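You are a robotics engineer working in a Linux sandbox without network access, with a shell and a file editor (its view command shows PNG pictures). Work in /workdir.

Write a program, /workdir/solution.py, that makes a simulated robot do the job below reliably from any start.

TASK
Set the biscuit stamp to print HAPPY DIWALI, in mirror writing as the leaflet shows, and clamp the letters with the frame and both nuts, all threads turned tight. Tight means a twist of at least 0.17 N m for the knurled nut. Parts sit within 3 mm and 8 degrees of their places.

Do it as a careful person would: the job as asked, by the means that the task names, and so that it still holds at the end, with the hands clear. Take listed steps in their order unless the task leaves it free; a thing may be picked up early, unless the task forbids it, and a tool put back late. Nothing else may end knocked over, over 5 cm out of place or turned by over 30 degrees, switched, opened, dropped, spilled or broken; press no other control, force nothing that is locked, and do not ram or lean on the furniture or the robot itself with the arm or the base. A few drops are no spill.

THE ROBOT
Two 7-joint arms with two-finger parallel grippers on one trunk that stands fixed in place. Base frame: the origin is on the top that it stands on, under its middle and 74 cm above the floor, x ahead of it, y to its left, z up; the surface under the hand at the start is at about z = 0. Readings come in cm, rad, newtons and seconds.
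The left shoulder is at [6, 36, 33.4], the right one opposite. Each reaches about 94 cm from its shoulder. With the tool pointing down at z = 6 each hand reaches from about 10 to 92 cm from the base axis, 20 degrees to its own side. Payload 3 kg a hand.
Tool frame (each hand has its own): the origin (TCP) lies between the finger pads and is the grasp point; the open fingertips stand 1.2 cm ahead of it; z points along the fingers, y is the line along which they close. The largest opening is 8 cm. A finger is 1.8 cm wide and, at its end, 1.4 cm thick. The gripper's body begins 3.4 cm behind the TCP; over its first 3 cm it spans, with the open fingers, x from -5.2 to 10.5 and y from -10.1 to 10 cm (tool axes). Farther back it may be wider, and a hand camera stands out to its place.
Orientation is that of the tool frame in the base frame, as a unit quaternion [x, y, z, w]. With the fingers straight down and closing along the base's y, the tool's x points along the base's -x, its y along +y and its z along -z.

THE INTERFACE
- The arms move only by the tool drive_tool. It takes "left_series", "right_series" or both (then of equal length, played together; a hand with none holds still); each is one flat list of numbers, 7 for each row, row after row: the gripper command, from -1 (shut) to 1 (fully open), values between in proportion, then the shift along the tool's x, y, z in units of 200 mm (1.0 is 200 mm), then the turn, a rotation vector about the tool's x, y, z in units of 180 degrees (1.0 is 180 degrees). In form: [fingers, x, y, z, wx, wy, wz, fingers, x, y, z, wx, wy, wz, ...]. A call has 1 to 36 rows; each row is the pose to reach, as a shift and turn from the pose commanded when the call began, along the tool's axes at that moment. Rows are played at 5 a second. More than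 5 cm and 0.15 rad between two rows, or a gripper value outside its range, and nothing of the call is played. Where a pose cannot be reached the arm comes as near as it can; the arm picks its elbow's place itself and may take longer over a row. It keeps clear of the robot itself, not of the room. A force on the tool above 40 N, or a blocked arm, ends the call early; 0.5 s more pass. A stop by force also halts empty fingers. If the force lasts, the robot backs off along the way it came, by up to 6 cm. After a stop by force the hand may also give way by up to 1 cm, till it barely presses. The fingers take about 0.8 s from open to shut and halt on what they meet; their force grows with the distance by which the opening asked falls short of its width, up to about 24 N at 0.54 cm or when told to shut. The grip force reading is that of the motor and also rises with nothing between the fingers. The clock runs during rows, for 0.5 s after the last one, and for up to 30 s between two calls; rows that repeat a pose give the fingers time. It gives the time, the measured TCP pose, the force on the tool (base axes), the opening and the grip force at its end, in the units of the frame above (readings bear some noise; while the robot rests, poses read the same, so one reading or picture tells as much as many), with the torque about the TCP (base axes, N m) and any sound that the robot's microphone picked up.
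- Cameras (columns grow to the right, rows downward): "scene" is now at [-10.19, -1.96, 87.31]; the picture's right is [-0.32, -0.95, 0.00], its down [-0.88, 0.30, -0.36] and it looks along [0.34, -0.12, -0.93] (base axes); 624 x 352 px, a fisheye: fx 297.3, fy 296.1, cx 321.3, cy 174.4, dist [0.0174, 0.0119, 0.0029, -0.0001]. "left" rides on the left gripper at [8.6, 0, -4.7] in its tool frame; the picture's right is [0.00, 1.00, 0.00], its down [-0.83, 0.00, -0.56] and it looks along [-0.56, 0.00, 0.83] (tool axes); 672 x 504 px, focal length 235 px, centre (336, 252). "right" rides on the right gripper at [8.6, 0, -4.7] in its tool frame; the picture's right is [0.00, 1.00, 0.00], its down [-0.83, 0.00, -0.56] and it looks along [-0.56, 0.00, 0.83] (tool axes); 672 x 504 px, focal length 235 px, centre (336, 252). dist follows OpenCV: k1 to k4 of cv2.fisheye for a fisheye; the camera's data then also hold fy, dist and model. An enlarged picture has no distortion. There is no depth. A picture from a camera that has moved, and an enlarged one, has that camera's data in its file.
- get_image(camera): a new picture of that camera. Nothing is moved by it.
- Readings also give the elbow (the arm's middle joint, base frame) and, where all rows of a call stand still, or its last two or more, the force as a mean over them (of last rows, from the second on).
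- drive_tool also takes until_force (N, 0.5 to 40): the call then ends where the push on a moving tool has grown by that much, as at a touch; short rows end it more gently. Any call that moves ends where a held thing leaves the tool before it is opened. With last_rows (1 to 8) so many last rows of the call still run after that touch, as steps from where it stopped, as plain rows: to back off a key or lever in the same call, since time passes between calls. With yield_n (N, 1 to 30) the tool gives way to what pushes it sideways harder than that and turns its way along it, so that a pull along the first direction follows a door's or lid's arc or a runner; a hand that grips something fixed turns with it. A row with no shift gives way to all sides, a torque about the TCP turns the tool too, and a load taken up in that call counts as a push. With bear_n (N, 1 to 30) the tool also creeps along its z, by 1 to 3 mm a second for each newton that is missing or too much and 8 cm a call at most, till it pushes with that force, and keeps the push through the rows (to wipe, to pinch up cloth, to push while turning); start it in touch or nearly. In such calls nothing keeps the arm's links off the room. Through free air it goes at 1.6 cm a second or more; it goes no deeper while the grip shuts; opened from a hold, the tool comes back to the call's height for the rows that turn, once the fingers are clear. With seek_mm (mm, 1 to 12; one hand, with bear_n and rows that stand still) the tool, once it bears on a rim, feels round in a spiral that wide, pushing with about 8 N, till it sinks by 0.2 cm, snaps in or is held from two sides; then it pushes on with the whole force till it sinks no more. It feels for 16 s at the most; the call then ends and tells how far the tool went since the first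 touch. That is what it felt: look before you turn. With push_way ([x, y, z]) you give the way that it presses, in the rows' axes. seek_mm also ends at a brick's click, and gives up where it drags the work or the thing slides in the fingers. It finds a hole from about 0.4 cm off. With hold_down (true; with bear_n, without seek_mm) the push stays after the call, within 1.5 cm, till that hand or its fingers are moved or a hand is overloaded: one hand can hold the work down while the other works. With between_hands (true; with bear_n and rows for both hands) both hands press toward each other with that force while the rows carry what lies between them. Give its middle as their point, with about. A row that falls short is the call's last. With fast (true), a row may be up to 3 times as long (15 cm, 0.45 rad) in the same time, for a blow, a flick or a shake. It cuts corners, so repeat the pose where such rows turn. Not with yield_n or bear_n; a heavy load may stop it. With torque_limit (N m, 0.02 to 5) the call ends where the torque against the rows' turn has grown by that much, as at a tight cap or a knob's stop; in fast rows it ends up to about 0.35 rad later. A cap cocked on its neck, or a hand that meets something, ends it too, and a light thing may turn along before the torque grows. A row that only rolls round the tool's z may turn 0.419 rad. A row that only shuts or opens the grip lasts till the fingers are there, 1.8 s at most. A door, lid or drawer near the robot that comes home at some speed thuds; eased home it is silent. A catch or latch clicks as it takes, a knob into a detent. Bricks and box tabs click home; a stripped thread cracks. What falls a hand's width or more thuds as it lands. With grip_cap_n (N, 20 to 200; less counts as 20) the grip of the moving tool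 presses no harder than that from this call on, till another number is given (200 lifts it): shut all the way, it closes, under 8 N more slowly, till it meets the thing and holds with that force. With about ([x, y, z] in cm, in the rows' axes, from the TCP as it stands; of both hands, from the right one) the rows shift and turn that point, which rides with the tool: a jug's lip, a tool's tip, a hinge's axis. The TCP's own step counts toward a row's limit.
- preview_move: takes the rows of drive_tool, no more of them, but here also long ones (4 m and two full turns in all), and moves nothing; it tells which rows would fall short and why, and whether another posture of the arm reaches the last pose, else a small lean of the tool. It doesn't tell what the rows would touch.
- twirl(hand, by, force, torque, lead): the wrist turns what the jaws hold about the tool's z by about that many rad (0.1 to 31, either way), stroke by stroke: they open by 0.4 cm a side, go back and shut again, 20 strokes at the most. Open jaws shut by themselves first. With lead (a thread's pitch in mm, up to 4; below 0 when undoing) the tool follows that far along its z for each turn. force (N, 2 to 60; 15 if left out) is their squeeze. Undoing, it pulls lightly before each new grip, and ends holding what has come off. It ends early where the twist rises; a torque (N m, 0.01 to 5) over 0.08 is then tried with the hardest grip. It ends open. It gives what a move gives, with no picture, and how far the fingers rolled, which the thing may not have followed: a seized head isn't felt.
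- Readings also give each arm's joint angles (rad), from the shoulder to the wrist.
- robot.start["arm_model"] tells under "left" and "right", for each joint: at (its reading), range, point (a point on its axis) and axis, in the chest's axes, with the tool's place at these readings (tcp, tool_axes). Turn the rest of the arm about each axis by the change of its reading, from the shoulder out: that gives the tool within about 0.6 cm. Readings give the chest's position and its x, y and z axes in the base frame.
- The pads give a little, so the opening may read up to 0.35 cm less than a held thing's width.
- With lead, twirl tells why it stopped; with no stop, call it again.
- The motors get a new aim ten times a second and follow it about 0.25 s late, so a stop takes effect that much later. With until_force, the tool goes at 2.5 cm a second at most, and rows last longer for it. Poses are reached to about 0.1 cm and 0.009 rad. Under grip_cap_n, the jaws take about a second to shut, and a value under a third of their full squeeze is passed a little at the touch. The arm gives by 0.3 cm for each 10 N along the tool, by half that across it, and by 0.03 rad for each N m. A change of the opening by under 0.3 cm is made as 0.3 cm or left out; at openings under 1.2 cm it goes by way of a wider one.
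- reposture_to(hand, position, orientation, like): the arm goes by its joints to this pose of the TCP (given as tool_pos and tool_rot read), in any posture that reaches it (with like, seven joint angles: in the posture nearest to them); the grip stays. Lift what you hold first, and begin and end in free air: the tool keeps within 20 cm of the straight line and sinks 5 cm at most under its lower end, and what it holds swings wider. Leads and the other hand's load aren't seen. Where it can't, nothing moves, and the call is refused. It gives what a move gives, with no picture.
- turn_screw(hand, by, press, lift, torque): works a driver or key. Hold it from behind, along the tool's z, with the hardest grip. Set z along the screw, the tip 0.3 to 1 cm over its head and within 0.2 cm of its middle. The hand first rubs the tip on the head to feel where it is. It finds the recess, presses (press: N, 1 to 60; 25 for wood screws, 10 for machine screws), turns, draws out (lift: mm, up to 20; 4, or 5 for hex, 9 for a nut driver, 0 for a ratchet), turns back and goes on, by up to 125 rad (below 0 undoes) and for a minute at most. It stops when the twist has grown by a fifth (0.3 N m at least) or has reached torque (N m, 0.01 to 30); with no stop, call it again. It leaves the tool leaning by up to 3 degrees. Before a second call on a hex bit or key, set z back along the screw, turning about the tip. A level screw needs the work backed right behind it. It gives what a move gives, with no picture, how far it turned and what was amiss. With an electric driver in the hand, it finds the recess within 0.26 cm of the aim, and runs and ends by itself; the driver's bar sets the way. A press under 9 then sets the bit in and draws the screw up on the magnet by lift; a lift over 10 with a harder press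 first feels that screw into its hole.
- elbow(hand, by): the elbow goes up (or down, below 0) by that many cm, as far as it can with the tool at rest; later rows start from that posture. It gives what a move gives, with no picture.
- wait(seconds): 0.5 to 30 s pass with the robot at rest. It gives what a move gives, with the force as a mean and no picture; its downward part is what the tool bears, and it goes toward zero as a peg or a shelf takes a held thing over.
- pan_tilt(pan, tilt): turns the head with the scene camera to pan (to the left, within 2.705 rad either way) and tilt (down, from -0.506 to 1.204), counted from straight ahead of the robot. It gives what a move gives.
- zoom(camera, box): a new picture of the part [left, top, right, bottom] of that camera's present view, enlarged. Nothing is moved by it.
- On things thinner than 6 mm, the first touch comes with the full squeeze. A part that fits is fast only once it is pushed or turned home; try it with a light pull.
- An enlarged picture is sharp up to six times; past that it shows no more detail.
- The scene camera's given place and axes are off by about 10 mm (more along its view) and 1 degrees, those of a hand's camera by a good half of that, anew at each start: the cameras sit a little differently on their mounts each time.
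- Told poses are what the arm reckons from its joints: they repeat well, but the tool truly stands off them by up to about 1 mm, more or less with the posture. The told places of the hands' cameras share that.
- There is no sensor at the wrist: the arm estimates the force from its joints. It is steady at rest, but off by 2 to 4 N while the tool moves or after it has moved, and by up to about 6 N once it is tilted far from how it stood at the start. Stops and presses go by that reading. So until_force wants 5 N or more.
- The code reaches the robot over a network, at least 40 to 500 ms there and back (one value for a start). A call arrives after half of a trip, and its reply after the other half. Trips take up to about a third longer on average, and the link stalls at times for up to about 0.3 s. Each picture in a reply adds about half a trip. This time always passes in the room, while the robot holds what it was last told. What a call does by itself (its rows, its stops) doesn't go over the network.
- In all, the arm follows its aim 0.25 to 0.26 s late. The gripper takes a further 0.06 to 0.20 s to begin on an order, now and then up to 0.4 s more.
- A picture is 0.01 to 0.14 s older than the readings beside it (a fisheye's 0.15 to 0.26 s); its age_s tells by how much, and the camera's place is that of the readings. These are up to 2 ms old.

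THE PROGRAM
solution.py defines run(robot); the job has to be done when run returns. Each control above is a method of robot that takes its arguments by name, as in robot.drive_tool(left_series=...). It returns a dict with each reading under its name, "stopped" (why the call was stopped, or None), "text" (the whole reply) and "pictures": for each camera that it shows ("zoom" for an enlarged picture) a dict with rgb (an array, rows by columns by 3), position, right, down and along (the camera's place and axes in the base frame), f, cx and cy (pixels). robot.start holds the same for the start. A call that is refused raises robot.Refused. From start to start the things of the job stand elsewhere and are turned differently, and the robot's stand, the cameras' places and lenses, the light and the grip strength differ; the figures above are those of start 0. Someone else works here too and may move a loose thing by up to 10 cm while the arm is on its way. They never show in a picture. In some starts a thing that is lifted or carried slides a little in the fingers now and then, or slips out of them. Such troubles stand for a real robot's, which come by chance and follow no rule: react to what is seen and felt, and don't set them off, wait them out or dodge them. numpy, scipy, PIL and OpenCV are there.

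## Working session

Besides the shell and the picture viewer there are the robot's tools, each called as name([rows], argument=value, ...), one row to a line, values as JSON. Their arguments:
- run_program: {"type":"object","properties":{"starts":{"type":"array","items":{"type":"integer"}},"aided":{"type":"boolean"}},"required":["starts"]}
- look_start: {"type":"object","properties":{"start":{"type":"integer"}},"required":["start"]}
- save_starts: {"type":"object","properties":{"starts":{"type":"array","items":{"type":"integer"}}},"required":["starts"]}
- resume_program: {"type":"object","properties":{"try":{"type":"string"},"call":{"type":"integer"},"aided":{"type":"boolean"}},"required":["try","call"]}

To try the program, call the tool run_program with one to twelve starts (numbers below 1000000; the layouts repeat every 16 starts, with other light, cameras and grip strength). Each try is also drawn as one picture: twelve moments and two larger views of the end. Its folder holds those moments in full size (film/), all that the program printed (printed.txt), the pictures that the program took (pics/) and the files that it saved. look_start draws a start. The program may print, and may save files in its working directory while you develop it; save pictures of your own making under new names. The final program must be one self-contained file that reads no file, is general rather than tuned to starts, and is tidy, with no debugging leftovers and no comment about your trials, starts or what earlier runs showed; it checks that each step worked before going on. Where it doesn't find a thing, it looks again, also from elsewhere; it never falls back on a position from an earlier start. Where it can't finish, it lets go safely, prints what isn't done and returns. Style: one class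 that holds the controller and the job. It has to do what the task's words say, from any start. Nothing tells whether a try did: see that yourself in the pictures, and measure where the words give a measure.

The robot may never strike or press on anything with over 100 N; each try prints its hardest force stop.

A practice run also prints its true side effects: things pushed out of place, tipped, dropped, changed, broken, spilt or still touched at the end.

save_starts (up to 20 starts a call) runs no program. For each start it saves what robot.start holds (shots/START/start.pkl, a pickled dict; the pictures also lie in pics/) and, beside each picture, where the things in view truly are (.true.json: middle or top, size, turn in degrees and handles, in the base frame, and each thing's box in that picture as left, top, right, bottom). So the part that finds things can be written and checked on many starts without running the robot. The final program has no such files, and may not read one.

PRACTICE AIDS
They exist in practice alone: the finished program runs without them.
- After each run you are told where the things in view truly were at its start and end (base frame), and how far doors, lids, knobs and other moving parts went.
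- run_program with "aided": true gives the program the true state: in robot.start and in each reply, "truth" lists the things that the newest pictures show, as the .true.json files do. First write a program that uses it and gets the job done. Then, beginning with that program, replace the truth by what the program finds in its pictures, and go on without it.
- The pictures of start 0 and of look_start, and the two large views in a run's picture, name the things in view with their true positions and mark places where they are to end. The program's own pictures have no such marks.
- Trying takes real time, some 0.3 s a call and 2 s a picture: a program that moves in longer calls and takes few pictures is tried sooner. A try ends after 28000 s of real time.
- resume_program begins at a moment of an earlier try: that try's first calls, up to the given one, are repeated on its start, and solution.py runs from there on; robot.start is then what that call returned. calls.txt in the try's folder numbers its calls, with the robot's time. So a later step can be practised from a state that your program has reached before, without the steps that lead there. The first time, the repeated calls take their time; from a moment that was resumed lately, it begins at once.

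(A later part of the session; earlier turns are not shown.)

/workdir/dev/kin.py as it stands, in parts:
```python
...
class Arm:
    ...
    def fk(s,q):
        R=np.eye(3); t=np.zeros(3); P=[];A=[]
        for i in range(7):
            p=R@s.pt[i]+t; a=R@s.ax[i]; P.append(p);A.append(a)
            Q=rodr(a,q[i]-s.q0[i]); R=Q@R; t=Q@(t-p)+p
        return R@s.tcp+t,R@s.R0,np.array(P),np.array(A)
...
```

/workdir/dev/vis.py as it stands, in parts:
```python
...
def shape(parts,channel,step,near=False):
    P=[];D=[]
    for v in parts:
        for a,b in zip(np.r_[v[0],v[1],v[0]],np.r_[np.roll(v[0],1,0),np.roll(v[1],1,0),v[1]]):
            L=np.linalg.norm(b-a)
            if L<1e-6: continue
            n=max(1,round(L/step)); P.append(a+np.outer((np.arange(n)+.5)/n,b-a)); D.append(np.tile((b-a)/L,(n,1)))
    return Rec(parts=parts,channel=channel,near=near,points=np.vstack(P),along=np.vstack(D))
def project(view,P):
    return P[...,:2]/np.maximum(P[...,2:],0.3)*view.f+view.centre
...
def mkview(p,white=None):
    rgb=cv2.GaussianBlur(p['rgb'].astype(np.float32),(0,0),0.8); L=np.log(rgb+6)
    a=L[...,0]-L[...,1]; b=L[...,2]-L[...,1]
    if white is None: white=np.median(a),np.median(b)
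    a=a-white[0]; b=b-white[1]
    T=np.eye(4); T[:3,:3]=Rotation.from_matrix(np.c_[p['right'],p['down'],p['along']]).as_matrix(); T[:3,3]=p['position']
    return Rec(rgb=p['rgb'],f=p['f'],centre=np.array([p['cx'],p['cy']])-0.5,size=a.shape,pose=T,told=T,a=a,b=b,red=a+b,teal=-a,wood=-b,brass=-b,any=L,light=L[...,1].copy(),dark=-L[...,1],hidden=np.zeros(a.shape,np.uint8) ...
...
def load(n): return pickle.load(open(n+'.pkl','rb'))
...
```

View /tmp/a.png

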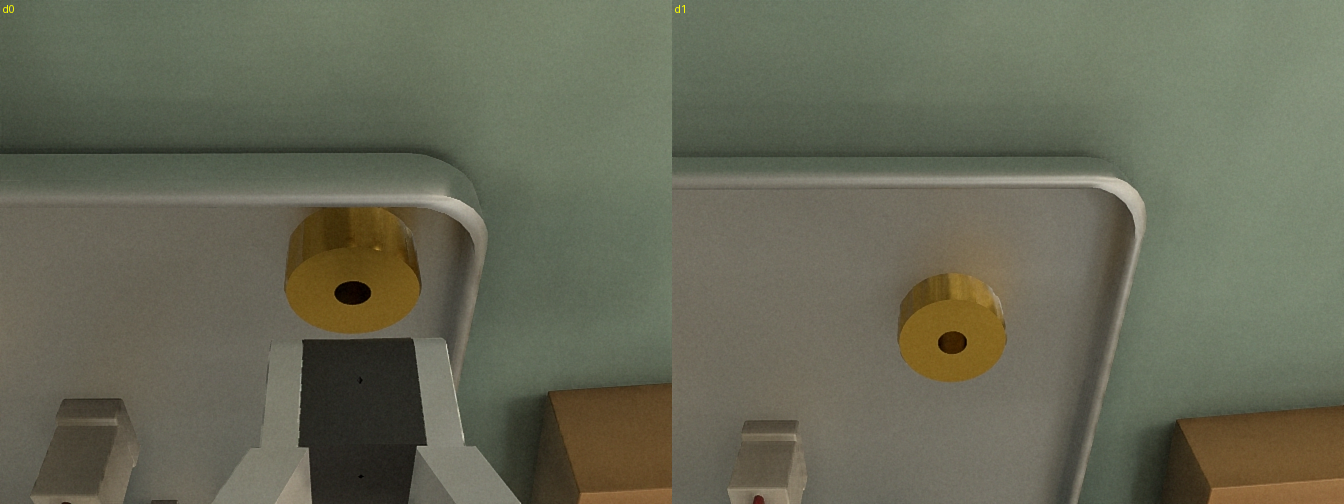

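```bash
cd /workdir/runs/015_start2; ls film; grep -n repo printed.txt | cut -c1-230; python -c "
from PIL import Image
im=Image.open('film.png'); print(im.size)"
```

```text
00_0s.png
01_7s.png
02_13s.png
03_30s.png
04_42s.png
05_47s.png
06_55s.png
07_61s.png
08_68s.png
09_85s.png
10_97s.png
11_98s.png
11:repo right [22, -4, 14] at [22.04, -4.05, 14.03] [-0.672, 0.19, 1.325, 2.803, -1.745, -0.169, 0.822] t 17.1 None
15:repo right [22, -4, 14] at [21.39, -5.37, 13.11] [-0.819, 0.576, 1.321, 2.826, -2.025, 0.056, 0.819] t 30.4 stopped (right hand): the arm was blocked (forearm on something outside); the commanded pose is now the measured one
19:repo right [22, -4, 14] at [21.64, -4.35, 13.88] [-0.803, 0.6, 1.326, 2.794, -2.096, 0.042, 0.103] t 34.4 stopped (right hand): the arm was blocked (forearm on something outside); the commanded pose is now the measured one
23:repo right [22, -4, 14] at [20.55, -3.18, 13.48] [-0.756, 0.672, 1.321, 2.789, -2.119, 0.117, 0.077] t 47.4 stopped (right hand): the arm was blocked (forearm on something outside); the commanded pose is now the measured one
27:repo right [22, -4, 14] at [19.98, -2.31, 13.61] [-0.738, 0.709, 1.325, 2.793, -2.047, 0.154, 0.051] t 60.5 stopped (right hand): the arm was blocked (forearm on something outside); the commanded pose is now the measured one
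31:repo right [22, -4, 14] at [22.04, -3.99, 13.99] [-0.653, -0.23, 1.862, 2.522, 0.026, 1.042, 1.147] t 76.9 None
35:repo right [22, -4, 14] at [22.0, -4.05, 13.97] [-0.778, -0.518, 2.018, 2.34, 0.148, 1.325, 1.021] t 89.3 None
(1280, 1000)
```

View /workdir/runs/015_start2/film.png

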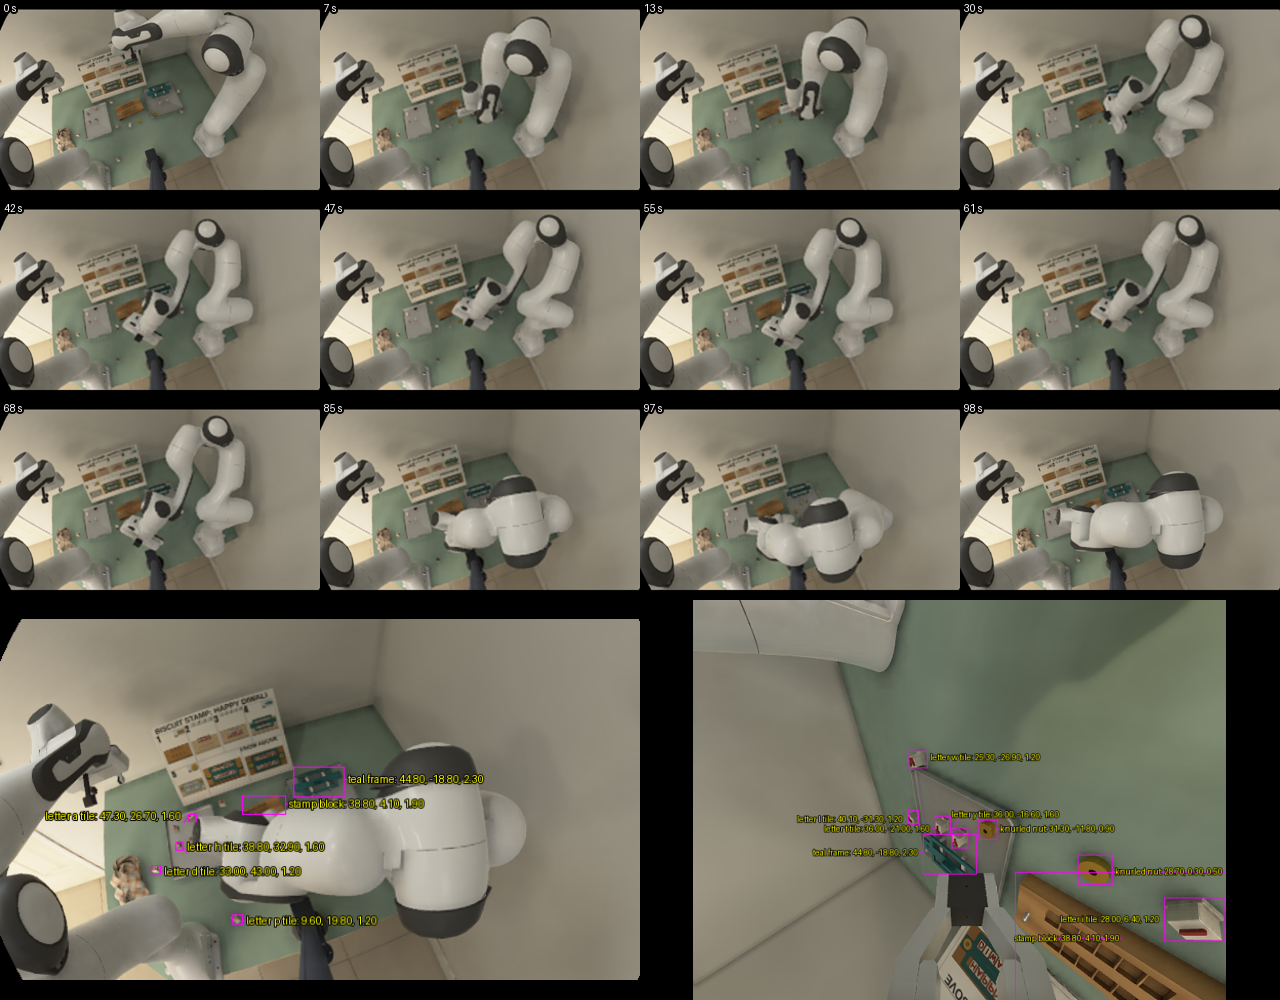

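```bash
cd /workdir; python - <<'E'
import sys,pickle; sys.path.insert(0,'dev')
import numpy as np
np.set_printoptions(precision=3,suppress=True,linewidth=170)
from kin import Arm
st=pickle.load(open('shots/2/start.pkl','rb'))
print(st['arm_model']['right']); print(st['chest position'])
A=Arm(st,'right')
for q in ([-0.819, 0.576, 1.321, 2.826, -2.025, 0.056, 0.819],[-0.672, 0.19, 1.325, 2.803, -1.745, -0.169, 0.822],[0,0,0,0,0,0,0]):
    x,M,P,ax=A.fk(q); print(x,M.round(3)); print(np.c_[P,ax])
for s in range(16):
    st=pickle.load(open(f'shots/{s}/start.pkl','rb')); print(s,st['chest position'],np.array(st['arm_model']['right']['point'])[0],np.array(st['arm_model']['left']['point'])[1],st['pictures']['scene']['position'],st['left_tool_pos'],st['right_tool_pos'])
E
```

```text
{'at': [0.45658, 0.05253, 0.08186, 2.03662, -0.00506, 1.05261, 0.54123], 'range': [[-2.86234, 2.86234], [-1.72788, 1.72788], [-2.86234, 2.86234], [0.10472, 3.03687], [-2.86234, 2.86234], [-0.57596, 3.12414], [-3.64774, 2.07694]], 'point': [[6.0, -36.0, 0.0], [6.0, -36.0, 0.0], [7.49, -35.27, 31.56], [14.56, -31.04, 31.13], [46.68, -11.8, 19.27], [46.68, -11.8, 19.27], [54.23, -7.27, 8.57]], 'axis': [[0.0, 0.0, 1.0], [-0.4409, 0.8975, 0.0], [0.0472, 0.0232, 0.9986], [-0.5128, 0.8585, 0.0043], [0.7447, 0.4473, -0.4954], [-0.5149, 0.8572, -0.0001], [0.0001, -0.0001, -1.0]], 'slides': [False, False, False, False, False, False, False], 'tcp': [54.23, -7.27, -1.43], 'tool_axes': [[-1.0, 0.0002, -0.0001], [0.0002, 1.0, -0.0001], [0.0001, -0.0001, -1.0]]}
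[-0.0, 0.0, 33.41]
[21.349 -5.398 13.107] [[ 0.023 -0.999 -0.048]
 [-0.861 -0.045  0.506]
 [-0.508  0.03  -0.861]]
[[  6.    -36.     33.41    0.      0.      1.   ]
 [  6.    -36.     33.41    0.73    0.683   0.   ]
 [ 17.755 -48.575  59.914   0.372  -0.398   0.839]
 [ 24.762 -44.361  58.808  -0.374   0.762   0.528]
 [ 28.913 -20.774  27.68   -0.09    0.537  -0.839]
 [ 28.913 -20.774  27.68   -0.665  -0.659  -0.35 ]
 [ 21.835 -10.462  21.716  -0.048   0.506  -0.861]]
[22.02  -4.022 14.03 ] [[ 0.001 -1.    -0.   ]
 [-0.906 -0.001  0.423]
 [-0.423 -0.    -0.906]]
[[  6.    -36.     33.41    0.      0.      1.   ]
 [  6.    -36.     33.41    0.623   0.783   0.   ]
 [ 10.67  -39.717  64.445   0.148  -0.118   0.982]
 [ 17.192 -34.678  64.069  -0.594   0.783   0.183]
 [ 28.479 -18.211  30.246   0.123   0.314  -0.942]
 [ 28.479 -18.211  30.246  -0.68   -0.664  -0.31 ]
 [ 22.023  -8.255  23.09   -0.      0.423  -0.906]]
[ -2.796 -36.007 124.116] [[ 1. -0. -0.]
 [ 0.  1. -0.]
 [ 0.  0.  1.]]
[[  6.    -36.     33.41    0.      0.      1.   ]
 [  6.    -36.     33.41   -0.      1.      0.   ]
 [  6.    -36.002  65.014   0.      0.      1.   ]
 [ 14.25  -35.997  65.015  -0.      1.     -0.   ]
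 [  6.008 -36.002 103.416   0.     -0.      1.   ]
 [  6.008 -36.002 103.416  -0.      1.      0.   ]
 [ -2.796 -36.007 114.116  -0.     -0.      1.   ]]
0 [0.01, -0.0, 33.42] [  6. -36.   0.] [ 6. 36.  0.] [-10.19  -1.96  87.31] [58.9, 31.44, 28.36] [58.67, -22.99, 31.16]
1 [0.02, 0.0, 33.41] [  6. -36.   0.] [ 6. 36.  0.] [-8.69  0.6  88.26] [64.96, 18.39, 32.63] [51.11, -24.46, 31.92]
2 [-0.0, 0.0, 33.41] [  6. -36.   0.] [ 6. 36.  0.] [-8.99 -2.63 88.41] [46.15, 40.36, 32.54] [54.24, -7.28, 31.97]
3 [-0.01, 0.0, 33.4] [  6. -36.   0.] [ 6. 36.  0.] [-6.68 -0.24 90.75] [50.78, 19.46, 26.8] [49.95, -25.28, 25.1]
4 [-0.01, 0.0, 33.39] [  6. -36.   0.] [ 6. 36.  0.] [-9.59  2.33 87.83] [48.86, 36.13, 27.92] [59.03, -10.04, 27.36]
5 [0.01, -0.03, 33.39] [  6. -36.   0.] [ 6. 36.  0.] [-9.89  0.54 87.31] [59.38, 36.16, 29.04] [59.38, -15.57, 31.42]
6 [0.0, 0.0, 33.39] [  6. -36.   0.] [ 6. 36.  0.] [-10.52   2.74  87.31] [51.74, 42.87, 29.93] [52.78, -6.62, 30.11]
7 [-0.01, -0.0, 33.4] [  6. -36.   0.] [ 6. 36.  0.] [-9.47 -1.47 87.72] [55.62, 40.93, 31.23] [54.91, -10.84, 31.05]
8 [0.01, -0.02, 33.39] [  6. -36.   0.] [ 6. 36.  0.] [-7.17 -3.55 91.08] [57.11, 19.81, 27.17] [57.02, -21.95, 32.95]
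9 [-0.0, 0.0, 33.4] [  6. -36.   0.] [ 6. 36.  0.] [-10.21   2.05  87.31] [50.2, 36.91, 30.64] [47.75, -8.27, 24.61]
10 [0.0, 0.0, 33.39] [  6. -36.   0.] [ 6. 36.  0.] [-7.09  2.   90.43] [47.31, 36.17, 34.58] [51.28, -14.18, 25.33]
11 [0.0, -0.0, 33.4] [  6. -36.   0.] [ 6. 36.  0.] [-9.34  1.82 87.89] [52.32, 12.45, 31.87] [44.76, -33.12, 28.33]
12 [-0.0, -0.0, 33.4] [  6. -36.   0.] [ 6. 36.  0.] [-8.94 -2.03 88.27] [54.68, 42.38, 24.68] [60.64, -11.54, 28.37]
13 [-0.01, 0.01, 33.4] [  6. -36.   0.] [ 6. 36.  0.] [-10.61  -2.94  87.31] [50.98, 30.16, 28.85] [63.14, -23.01, 34.48]
14 [0.0, -0.0, 33.41] [  6. -36.   0.] [ 6. 36.  0.] [-7.93 -3.44 89.89] [61.27, 11.99, 33.09] [48.41, -32.96, 31.87]
15 [0.02, 0.02, 33.4] [  6. -36.   0.] [ 6. 36.  0.] [-6.89 -2.19 90.82] [50.24, 36.44, 31.48] [63.42, -20.23, 32.9]
```

```bash
cd /workdir; df -h . | tail -1; ls runs/015_start2/pics; cat runs/015_start2/pics/*right.json | head -30 | tr -d '\n ' | cut -c1-600
mkdir -p dev/src; cat > dev/src/a_geometry.py <<'E'
"""Sets a biscuit stamp to print HAPPY DIWALI and clamps it with its frame and two nuts.

Lengths are in cm, angles in rad. A pose is a 4 x 4 matrix. A part is a convex prism,
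given by its lower and its upper ring of corners.
"""
from itertools import product
from types import SimpleNamespace as Record

import cv2
import numpy as np
from scipy.spatial.transform import Rotation

DEG = np.pi / 180
HANDS = ("left", "right")


# ---------------------------------------------------------------- geometry

def pose(at=(0, 0, 0), turn=(0, 0, 0)):
    out = np.eye(4)
    out[:3, :3] = cv2.Rodrigues(np.asarray(turn, float))[0]
    out[:3, 3] = at
    return out


def level(x, y, z=0.0, yaw=0.0):
    return pose((x, y, z), (0, 0, yaw))


def inverse(place):
    out = np.eye(4)
    out[:3, :3] = place[:3, :3].T
    out[:3, 3] = -place[:3, :3].T @ place[:3, 3]
    return out


def carry(place, points):
    return np.asarray(points, float) @ place[:3, :3].T + place[:3, 3]


def raised(place, height):
    return pose((0, 0, height)) @ place


def yaw_of(place):
    return np.arctan2(place[1, 0], place[0, 0])


def tilt_of(place):
    return np.arccos(np.clip(place[2, 2], -1, 1))


def turn_between(one, other):
    return Rotation.from_matrix(one[:3, :3].T @ other[:3, :3]).as_rotvec()


def apart(one, other):
    """Distance and angle between two poses."""
    return np.linalg.norm(one[:3, 3] - other[:3, 3]), np.linalg.norm(turn_between(one, other))


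def fingers_down(yaw, pitch=0.0):
    """A tool that points down with its camera toward yaw; a positive pitch lifts the camera."""
    return level(0, 0, 0, yaw) @ pose(turn=(np.pi, 0, 0)) @ pose(turn=(0, pitch, 0))


def prism(outline, low, high):
    return np.stack([np.c_[outline, np.full(len(outline), z)] for z in (low, high)])


def slab(half_x, half_y, low, high, x=0.0, y=0.0):
    corners = np.array([(-1, -1), (1, -1), (1, 1), (-1, 1)]) * (half_x, half_y) + (x, y)
    return prism(corners, low, high)


def disc(radius, low, high, x=0.0, y=0.0, sides=24):
    angles = np.arange(sides) * 2 * np.pi / sides
    return prism(np.c_[x + radius * np.cos(angles), y + radius * np.sin(angles)], low, high)


def skin(part, step):
    """Points spread over the faces of a four-sided part."""
    sides = part[0, 1] - part[0, 0], part[0, 3] - part[0, 0], part[1, 0] - part[0, 0]
    ticks = [np.linspace(0, 1, int(np.linalg.norm(side) / step) + 2) for side in sides]
    grid = np.array([p for p in product(*ticks) if min(p) == 0 or max(p) == 1])
    return part[0, 0] + grid @ np.array(sides)


def boxes(place, parts, rounding=0.0):
    """Obstacles, one row each: middle, axes, half sizes and the radius of the edges."""
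    low = np.array([part.min((0, 1)) for part in parts])
    high = np.array([part.max((0, 1)) for part in parts])
    return np.c_[carry(place, (low + high) / 2), np.tile(place[:3, :3].ravel(), (len(parts), 1)),
                 np.maximum((high - low) / 2 - rounding, 0), np.full(len(parts), rounding)]


def ball_boxes(balls):
    return np.c_[balls[:, :3], np.tile(np.eye(3).ravel(), (len(balls), 1)),
                 np.zeros((len(balls), 3)), balls[:, 3]]


def gap(balls, obstacles, enough=3.0):
    """Room between each set of balls (..., n, xyzr) and the obstacles, up to enough."""
    flat = balls.reshape(-1, 4)
    room = np.full(len(flat), float(enough))
    axes = obstacles[:, 3:12].reshape(-1, 3, 3)
    extent = np.einsum("nij,nj->ni", abs(axes), obstacles[:, 12:15]) + obstacles[:, 15:] + enough
    low, high = flat[:, :3] - flat[:, 3:], flat[:, :3] + flat[:, 3:]
    near = ((obstacles[:, :3] + extent > low.min(0)) & (obstacles[:, :3] - extent < high.max(0)))
    for k in np.flatnonzero(near.all(1)):
        beyond = abs((flat[:, :3] - obstacles[k, :3]) @ axes[k]) - obstacles[k, 12:15]
        outside = np.maximum(beyond, 0)
        distance = np.sqrt(np.einsum("ij,ij->i", outside, outside))
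        inside = distance == 0
        distance[inside] = beyond[inside].max(1)
        room = np.minimum(room, distance - obstacles[k, 15] - flat[:, 3])
    return room.reshape(balls.shape[:-1]).min(-1)


def with_radius(points, radius):
    return np.c_[points, np.full(len(points), radius)]


def carry_balls(place, balls):
    return np.c_[carry(place, balls[:, :3]), balls[:, 3]]

E
cat > dev/src/b_robot.py <<'E'

# ---------------------------------------------------------------- the robot's build

UPPER_ARM = np.array([8.25, 0, 31.6])
FOREARM = np.array([-8.25, 0, 38.4])
WRIST = np.array([-8.8, 0, 20.7])
FINGERTIP = 1.2
FINGER_HALF_WIDTH = 0.9

# Balls (x, y, z, radius) that cover the links: shoulder, upper arm, both halves of the
# forearm, wrist and flange.
LINK_BALLS = [np.array(balls, float) for balls in (
    [(0, -7, 0, 6.5), (0, 7, 0, 6.5), (0, 0, 0, 6.5), (0, -2.5, -7, 6.3), (0, 0, -14, 6)],
    [(0, 0, 8, 6.5), (0, 0, 14, 6), (0, 0, 20, 6), (3, 1.5, 26, 6.3), (8.25, -5.3, 31.6, 6.3),
     (8.25, 5.3, 31.6, 6.3), (8.25, 0, 31.6, 6.3)],
    [(-5, -1.5, 5.5, 6.3), (-8.25, 0, 11, 6), (-8.25, 0, 16, 5.8)],
    [(0, 3.5, -19, 4.5), (0, 7, -14, 3.5), (0, 8.5, -9.5, 3.5), (0, 8.5, -5, 4), (0, 8, 0, 5.2),
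     (0, 4, 0, 5.2)],
    [(0, 0, 0, 5.5), (-4.4, 0, 0, 5), (-8.8, 0, -3.5, 5), (-8.8, 0, 2, 4.8)],
    [(0, 0, -13, 4.7), (0, -6, -12.5, 3), (0, 6, -12.5, 3)])]
ARM_FOOT = [slab(7, 7, 0, 14), slab(5.5, 9.5, 0, 5, x=-10), slab(5, 6.5, 0, 12, x=-9)]
MAST = [slab(2.5, 2.5, 0, 45), slab(9, 5, 40, 95, x=-7)]
MAST_FOOT = [slab(4.3, 4.3, -5, 9)]
HAND_BODY = [slab(2.2, 10.1, -5.5, -3.6), slab(3.2, 10.2, -10, -5.5),
             slab(4.25, 2.4, -7.5, -3.6, x=6.25), slab(1.1, 3, -8.5, -4.5, x=-4.1)]


def finger_parts(opening):
    parts = []
    for side in (1, -1):
        shank = slab(1.0, 0.7, -3.6, -0.9, y=side * (opening / 2 + 1.0))
        shank[0, :, 1] += side * 1.0
        parts += [slab(FINGER_HALF_WIDTH, 0.7, -0.9, FINGERTIP, y=side * (opening / 2 + 0.7)),
                  shank]
    return parts


BODY_BALLS = with_radius(np.vstack([skin(part, 1.8) for part in HAND_BODY]), 0.4)
FINGER_BALLS = with_radius(np.vstack([skin(part, step) for part, step in
                                      zip(finger_parts(0)[:2], (0.4, 1.1))]), 0.0)


def hand_balls(opening):
    finger = FINGER_BALLS + (0, opening / 2, 0, 0)
    return np.vstack([finger, finger * (1, -1, 1, 1), BODY_BALLS])


def spin(axis, angles):
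    """Rotation matrices about y (axis 1) or z (axis 2)."""
    i, j = (axis + 1) % 3, (axis + 2) % 3
    out = np.zeros(np.shape(angles) + (3, 3))
    out[..., axis, axis] = 1
    out[..., i, i] = out[..., j, j] = np.cos(angles)
    out[..., j, i] = np.sin(angles)
    out[..., i, j] = -out[..., j, i]
    return out


def link_frames(arm, joints):
    """Axes and origin of each link in LINK_BALLS, for rows of joint angles."""
    q = np.atleast_2d(joints).T
    turret = spin(2, q[0])
    upper = turret @ spin(1, q[1]) @ spin(2, q[2])
    fore = upper @ spin(1, q[3])
    roll = fore @ spin(2, q[4])
    bend = roll @ spin(1, q[5])
    shoulder = np.tile(arm.shoulder, (q.shape[1], 1))
    elbow = shoulder + upper @ UPPER_ARM
    wrist = elbow + fore @ FOREARM
    return [(turret, shoulder), (upper, shoulder), (fore, elbow), (roll, wrist), (bend, wrist),
            (bend @ spin(2, q[6]), wrist + bend @ WRIST)]


def riding(frame, balls):
    axes, origin = frame
    points = balls[:, :3] @ axes.transpose(0, 2, 1) + origin[:, None]
    return np.concatenate([points, np.broadcast_to(balls[:, 3:], points.shape[:2] + (1,))], 2)


def arm_balls(frames, links=range(6)):
    return np.concatenate([riding(frames[k], LINK_BALLS[k]) for k in links], 1)


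def solve_arm(arm, tool):
    """Joint angles that put the tool there, for a sweep of the last joint."""
    q7 = np.arange(*arm.limits[6], 0.04)
    bend = tool[:3, :3] @ spin(2, -q7)
    span = np.einsum("nji,nj->ni", bend, tool[:3, 3] - bend @ WRIST - arm.shoulder)
    upper, fore = np.linalg.norm(UPPER_ARM), np.linalg.norm(FOREARM)
    straight = np.arctan2(UPPER_ARM[0], UPPER_ARM[2]) - np.arctan2(FOREARM[0], FOREARM[2])
    with np.errstate(invalid="ignore"):
        q4 = straight + np.arccos(((span ** 2).sum(1) - upper ** 2 - fore ** 2) / (2 * upper * fore))
        along = (spin(1, -q4) @ UPPER_ARM + FOREARM)
        swing = np.arccos(along[:, 2] / np.hypot(span[:, 0], span[:, 2]))
    found = []
    for side in (1, -1):
        q6 = np.arctan2(-span[:, 0], span[:, 2]) + side * swing
        seen = np.einsum("nij,nj->ni", spin(1, q6), span) * np.sign(along[:, :1])
        q5 = np.arctan2(-seen[:, 1], seen[:, 0])
        m = bend @ spin(1, -q6) @ spin(2, -q5) @ spin(1, -q4)
        for s in (1, -1):
            found.append(np.c_[np.arctan2(s * m[:, 1, 2], s * m[:, 0, 2]),
                               s * np.arccos(np.clip(m[:, 2, 2], -1, 1)),
                               np.arctan2(s * m[:, 2, 1], -s * m[:, 2, 0]), q4, q5, q6, q7])
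    joints = np.vstack(found)
    joints = joints[np.isfinite(joints).all(1)]
    joints = (joints - arm.limits[:, 0]) % (2 * np.pi) + arm.limits[:, 0]
    return joints[limit_room(arm, joints) > 0.03]


def limit_room(arm, joints):
    return np.minimum(joints - arm.limits[:, 0], arm.limits[:, 1] - joints).min(-1)

E
cat dev/src/a_geometry.py dev/src/b_robot.py > /tmp/m.py; python - <<'E'
import sys,pickle,time; sys.path[:0]=['/tmp','/workdir/dev']
from m import *
import vis
np.set_printoptions(precision=3,suppress=True,linewidth=170)
st=pickle.load(open('/workdir/shots/2/start.pkl','rb'))
arms={h:Record(shoulder=np.array(st['arm_model'][h]['point'][1])+st['chest position'],limits=np.array(st['arm_model'][h]['range'])) for h in HANDS}
A=arms['right']; q=np.array([-0.819, 0.576, 1.321, 2.826, -2.025, 0.056, 0.819])
R,p=link_frames(A,q)[-1]; print(p,R)
T=np.eye(4);T[:3,:3]=R[0];T[:3,3]=p[0]
t=time.time(); S=solve_arm(A,T); print(len(S),time.time()-t, S[np.argmin(abs(S-q).sum(1))], abs(link_frames(A,S)[-1][1]-p).max(),abs(link_frames(A,S)[-1][0]-R).max())
T=level(38,0,4)@fingers_down(-np.pi/2); S=solve_arm(A,T); print(len(S)); print(S[::6])
print(len(hand_balls(3)))
# draw hull on scene pictures
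ims=[]
for n in ('/workdir/runs/014_start0/hold','/workdir/runs/013_start0/hold'):
    d=vis.load(n); v=vis.mkview(d['pic']); im=v.rgb.copy()
    for h in HANDS:
        F=link_frames(arms[h],d['read'][h+'_joint angles'])
        B=np.vstack([arm_balls(F)[0],riding(F[-1],BODY_BALLS)[0]]); P=carry(inverse(v.pose),B[:,:3])
        for u,z,r in zip(vis.project(v,P),P[:,2],B[:,3]): cv2.circle(im,tuple(int(x) for x in u),int(v.f*r/z) if r>1 else 1,(255,0,0) if h=='left' else (0,0,255),1)
    ims.append(im)
cv2.imwrite('/tmp/a.png',np.hstack(ims)[...,::-1])
E
```

```text
/dev/vda        252G  2.1G   80G   3% /
000_left.json
000_left.png
000_right.json
000_right.png
000_scene.json
000_scene.png
004_right.json
004_right.png
007_zoom.json
007_zoom.png
013_zoom.json
013_zoom.png
014_right.json
014_right.png
{"position":[45.62,-7.26,36.74],"right":[0.0019,1.0,0.0006],"down":[0.8266,-0.002,0.5629],"along":[0.5629,-0.0006,-0.8266],"f":235.0,"cx":336.0,"cy":252.0,"age_s":0.051}{"position":[21.36,-11.95,16.75],"right":[0.0012,1.0,0.0001],"down":[0.8266,-0.001,0.5628],"along":[0.5628,-0.0006,-0.8266],"f":235.0,"cx":336.0,"cy":252.0,"age_s":0.049}{"position":[22.98,-12.36,12.26],"right":[0.003,1.0,-0.0011],"down":[0.8265,-0.0018,0.563],"along":[0.563,-0.0025,-0.8265],"f":235.0,"cx":336.0,"cy":252.0,"age_s":0.043}
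[[21.362 -5.403 13.094]] [[[ 0.023 -0.999 -0.048]
  [-0.861 -0.044  0.506]
  [-0.508  0.03  -0.861]]]
183 0.0006897449493408203 [-0.814  0.57   1.319  2.823 -2.034  0.05   0.832] 3.197442310920451e-14 1.4051260155412137e-15
69
[[ 2.261  1.443 -1.324  2.304  1.641  1.302 -1.608]
 [ 1.972  0.817 -1.001  2.325  1.213  0.715 -1.528]
 [ 1.576  0.537 -0.621  2.377  0.79   0.432 -1.288]
 [ 1.246  0.447 -0.331  2.413  0.443  0.334 -1.048]
 [ 0.943  0.416 -0.081  2.43   0.111  0.298 -0.808]
 [ 0.649  0.421  0.16   2.427 -0.218  0.305 -0.568]
 [ 0.34   0.467  0.419  2.403 -0.553  0.356 -0.328]
 [-0.006  0.592  0.73   2.362 -0.912  0.49  -0.088]
 [-0.486  1.17   1.219  2.305 -1.481  1.051  0.152]
 [-1.381 -0.631  2.349  2.353  0.981  0.53  -1.408]
 [-1.736 -0.481  2.672  2.397  0.613  0.372 -1.168]
 [-2.802 -0.467 -2.722  2.403 -0.553  0.356 -0.328]]
830
```

View /tmp/a.png

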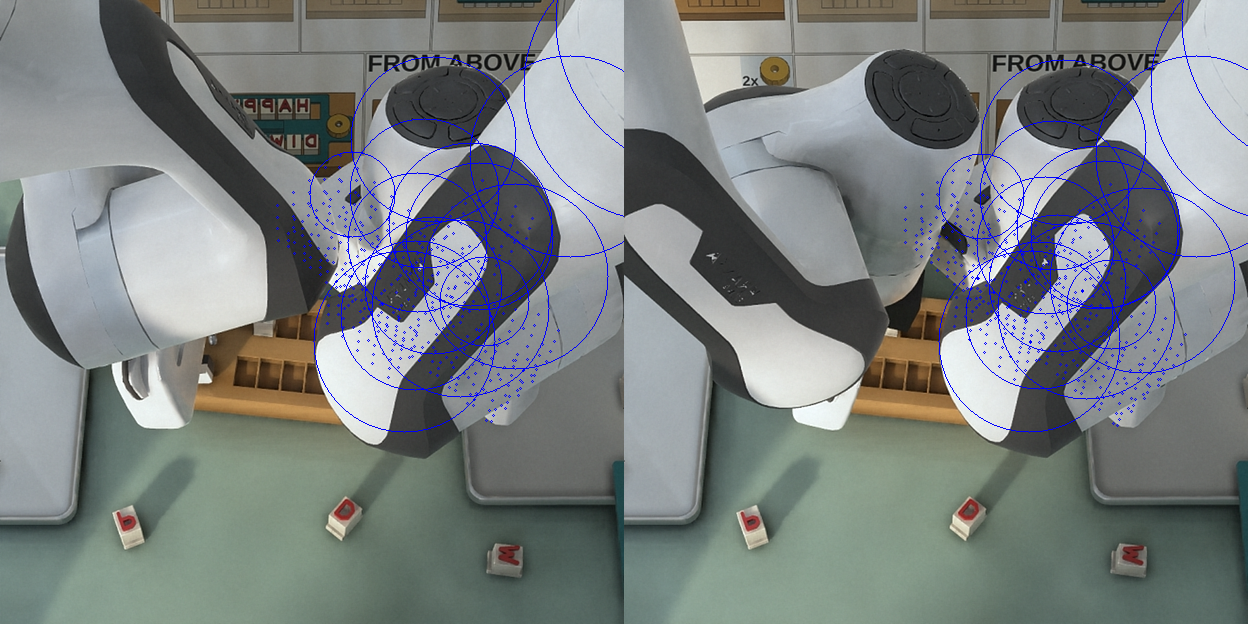

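```bash
cd /workdir; python - <<'E'
s=open('dev/src/b_robot.py').read()
s=s.replace("    q = np.atleast_2d(joints).T\n","    q = (np.atleast_2d(joints) * arm.signs).T\n")
s=s.replace("def arm_balls(frames, links=range(6)):\n    return np.concatenate([riding(frames[k], LINK_BALLS[k]) for k in links], 1)",
"def arm_balls(arm, frames, links=range(6)):\n    return np.concatenate([riding(frames[k], LINK_BALLS[k] * (1, arm.signs[0], 1, 1))\n                           for k in links], 1)")
s=s.replace("q7 = np.arange(*arm.limits[6], 0.04)","q7 = np.arange(*arm.limits[6], 0.04) * arm.signs[6]")
s=s.replace("    joints = np.vstack(found)\n","    joints = np.vstack(found) * arm.signs\n")
open('dev/src/b_robot.py','w').write(s)
E
cat dev/src/a_geometry.py dev/src/b_robot.py > /tmp/m.py; python - <<'E'
import sys,pickle,time; sys.path[:0]=['/tmp','/workdir/dev']
from m import *
import vis
np.set_printoptions(precision=3,suppress=True,linewidth=170)
st=pickle.load(open('/workdir/shots/2/start.pkl','rb'))
print(st['arm_model']['left'])
arms={h:Record(shoulder=np.array(st['arm_model'][h]['point'][1])+st['chest position'],limits=np.array(st['arm_model'][h]['range']),signs=np.resize([st['arm_model'][h]['axis'][0][2],1],7)) for h in HANDS}
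for h in HANDS:
    R,p=link_frames(arms[h],st[h+'_joint angles'])[-1]; print(p,st[h+'_tool_pos'],R.round(2).tolist())
ims=[]
for n in ('/workdir/runs/014_start0/hold','/workdir/runs/013_start0/hold'):
    d=vis.load(n); v=vis.mkview(d['pic']); im=v.rgb.copy()
    for h in HANDS:
        F=link_frames(arms[h],d['read'][h+'_joint angles'])
        B=np.vstack([arm_balls(arms[h],F)[0],riding(F[-1],BODY_BALLS)[0]]); P=carry(inverse(v.pose),B[:,:3])
        if h=='left':
          for u,z,r in zip(vis.project(v,P),P[:,2],B[:,3]): cv2.circle(im,tuple(int(x) for x in u),int(v.f*r/z) if r>1 else 1,(255,0,0) if h=='left' else (0,0,255),1)
    ims.append(im)
cv2.imwrite('/tmp/a.png',np.hstack(ims)[...,::-1])
E
```

```text
{'at': [-0.11624, -0.4297, 0.00733, 2.53073, 0.00436, 1.04283, -0.11083], 'range': [[-2.86234, 2.86234], [-1.72788, 1.72788], [-2.86234, 2.86234], [0.10472, 3.03687], [-2.86234, 2.86234], [-0.57596, 3.12414], [-3.64774, 2.07694]], 'point': [[6.0, 36.0, 0.0], [6.0, 36.0, 0.0], [-7.08, 34.47, 28.73], [0.38, 35.28, 32.17], [37.45, 39.4, 19.86], [37.45, 39.4, 19.86], [46.17, 40.37, 9.14]], 'axis': [[0.0, 0.0, -1.0], [-0.116, 0.9933, 0.0], [0.4138, 0.0483, -0.9091], [-0.1093, 0.994, 0.0031], [-0.8573, -0.0958, 0.5057], [-0.1115, 0.9938, -0.0007], [0.0021, 0.0009, 1.0]], 'slides': [False, False, False, False, False, False, False], 'tcp': [46.15, 40.36, -0.86], 'tool_axes': [[-1.0, -0.0008, 0.0021], [-0.0008, 1.0, -0.0009], [-0.0021, -0.0009, -1.0]]}
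[[46.156 40.396 32.517]] [46.15, 40.36, 32.54] [[[-1.0, -0.0, -0.0], [-0.0, 1.0, -0.0], [0.0, -0.0, -1.0]]]
[[54.215 -7.244 32.   ]] [54.24, -7.28, 31.97] [[[-1.0, -0.0, 0.0], [-0.0, 1.0, 0.0], [-0.0, 0.0, -1.0]]]
```

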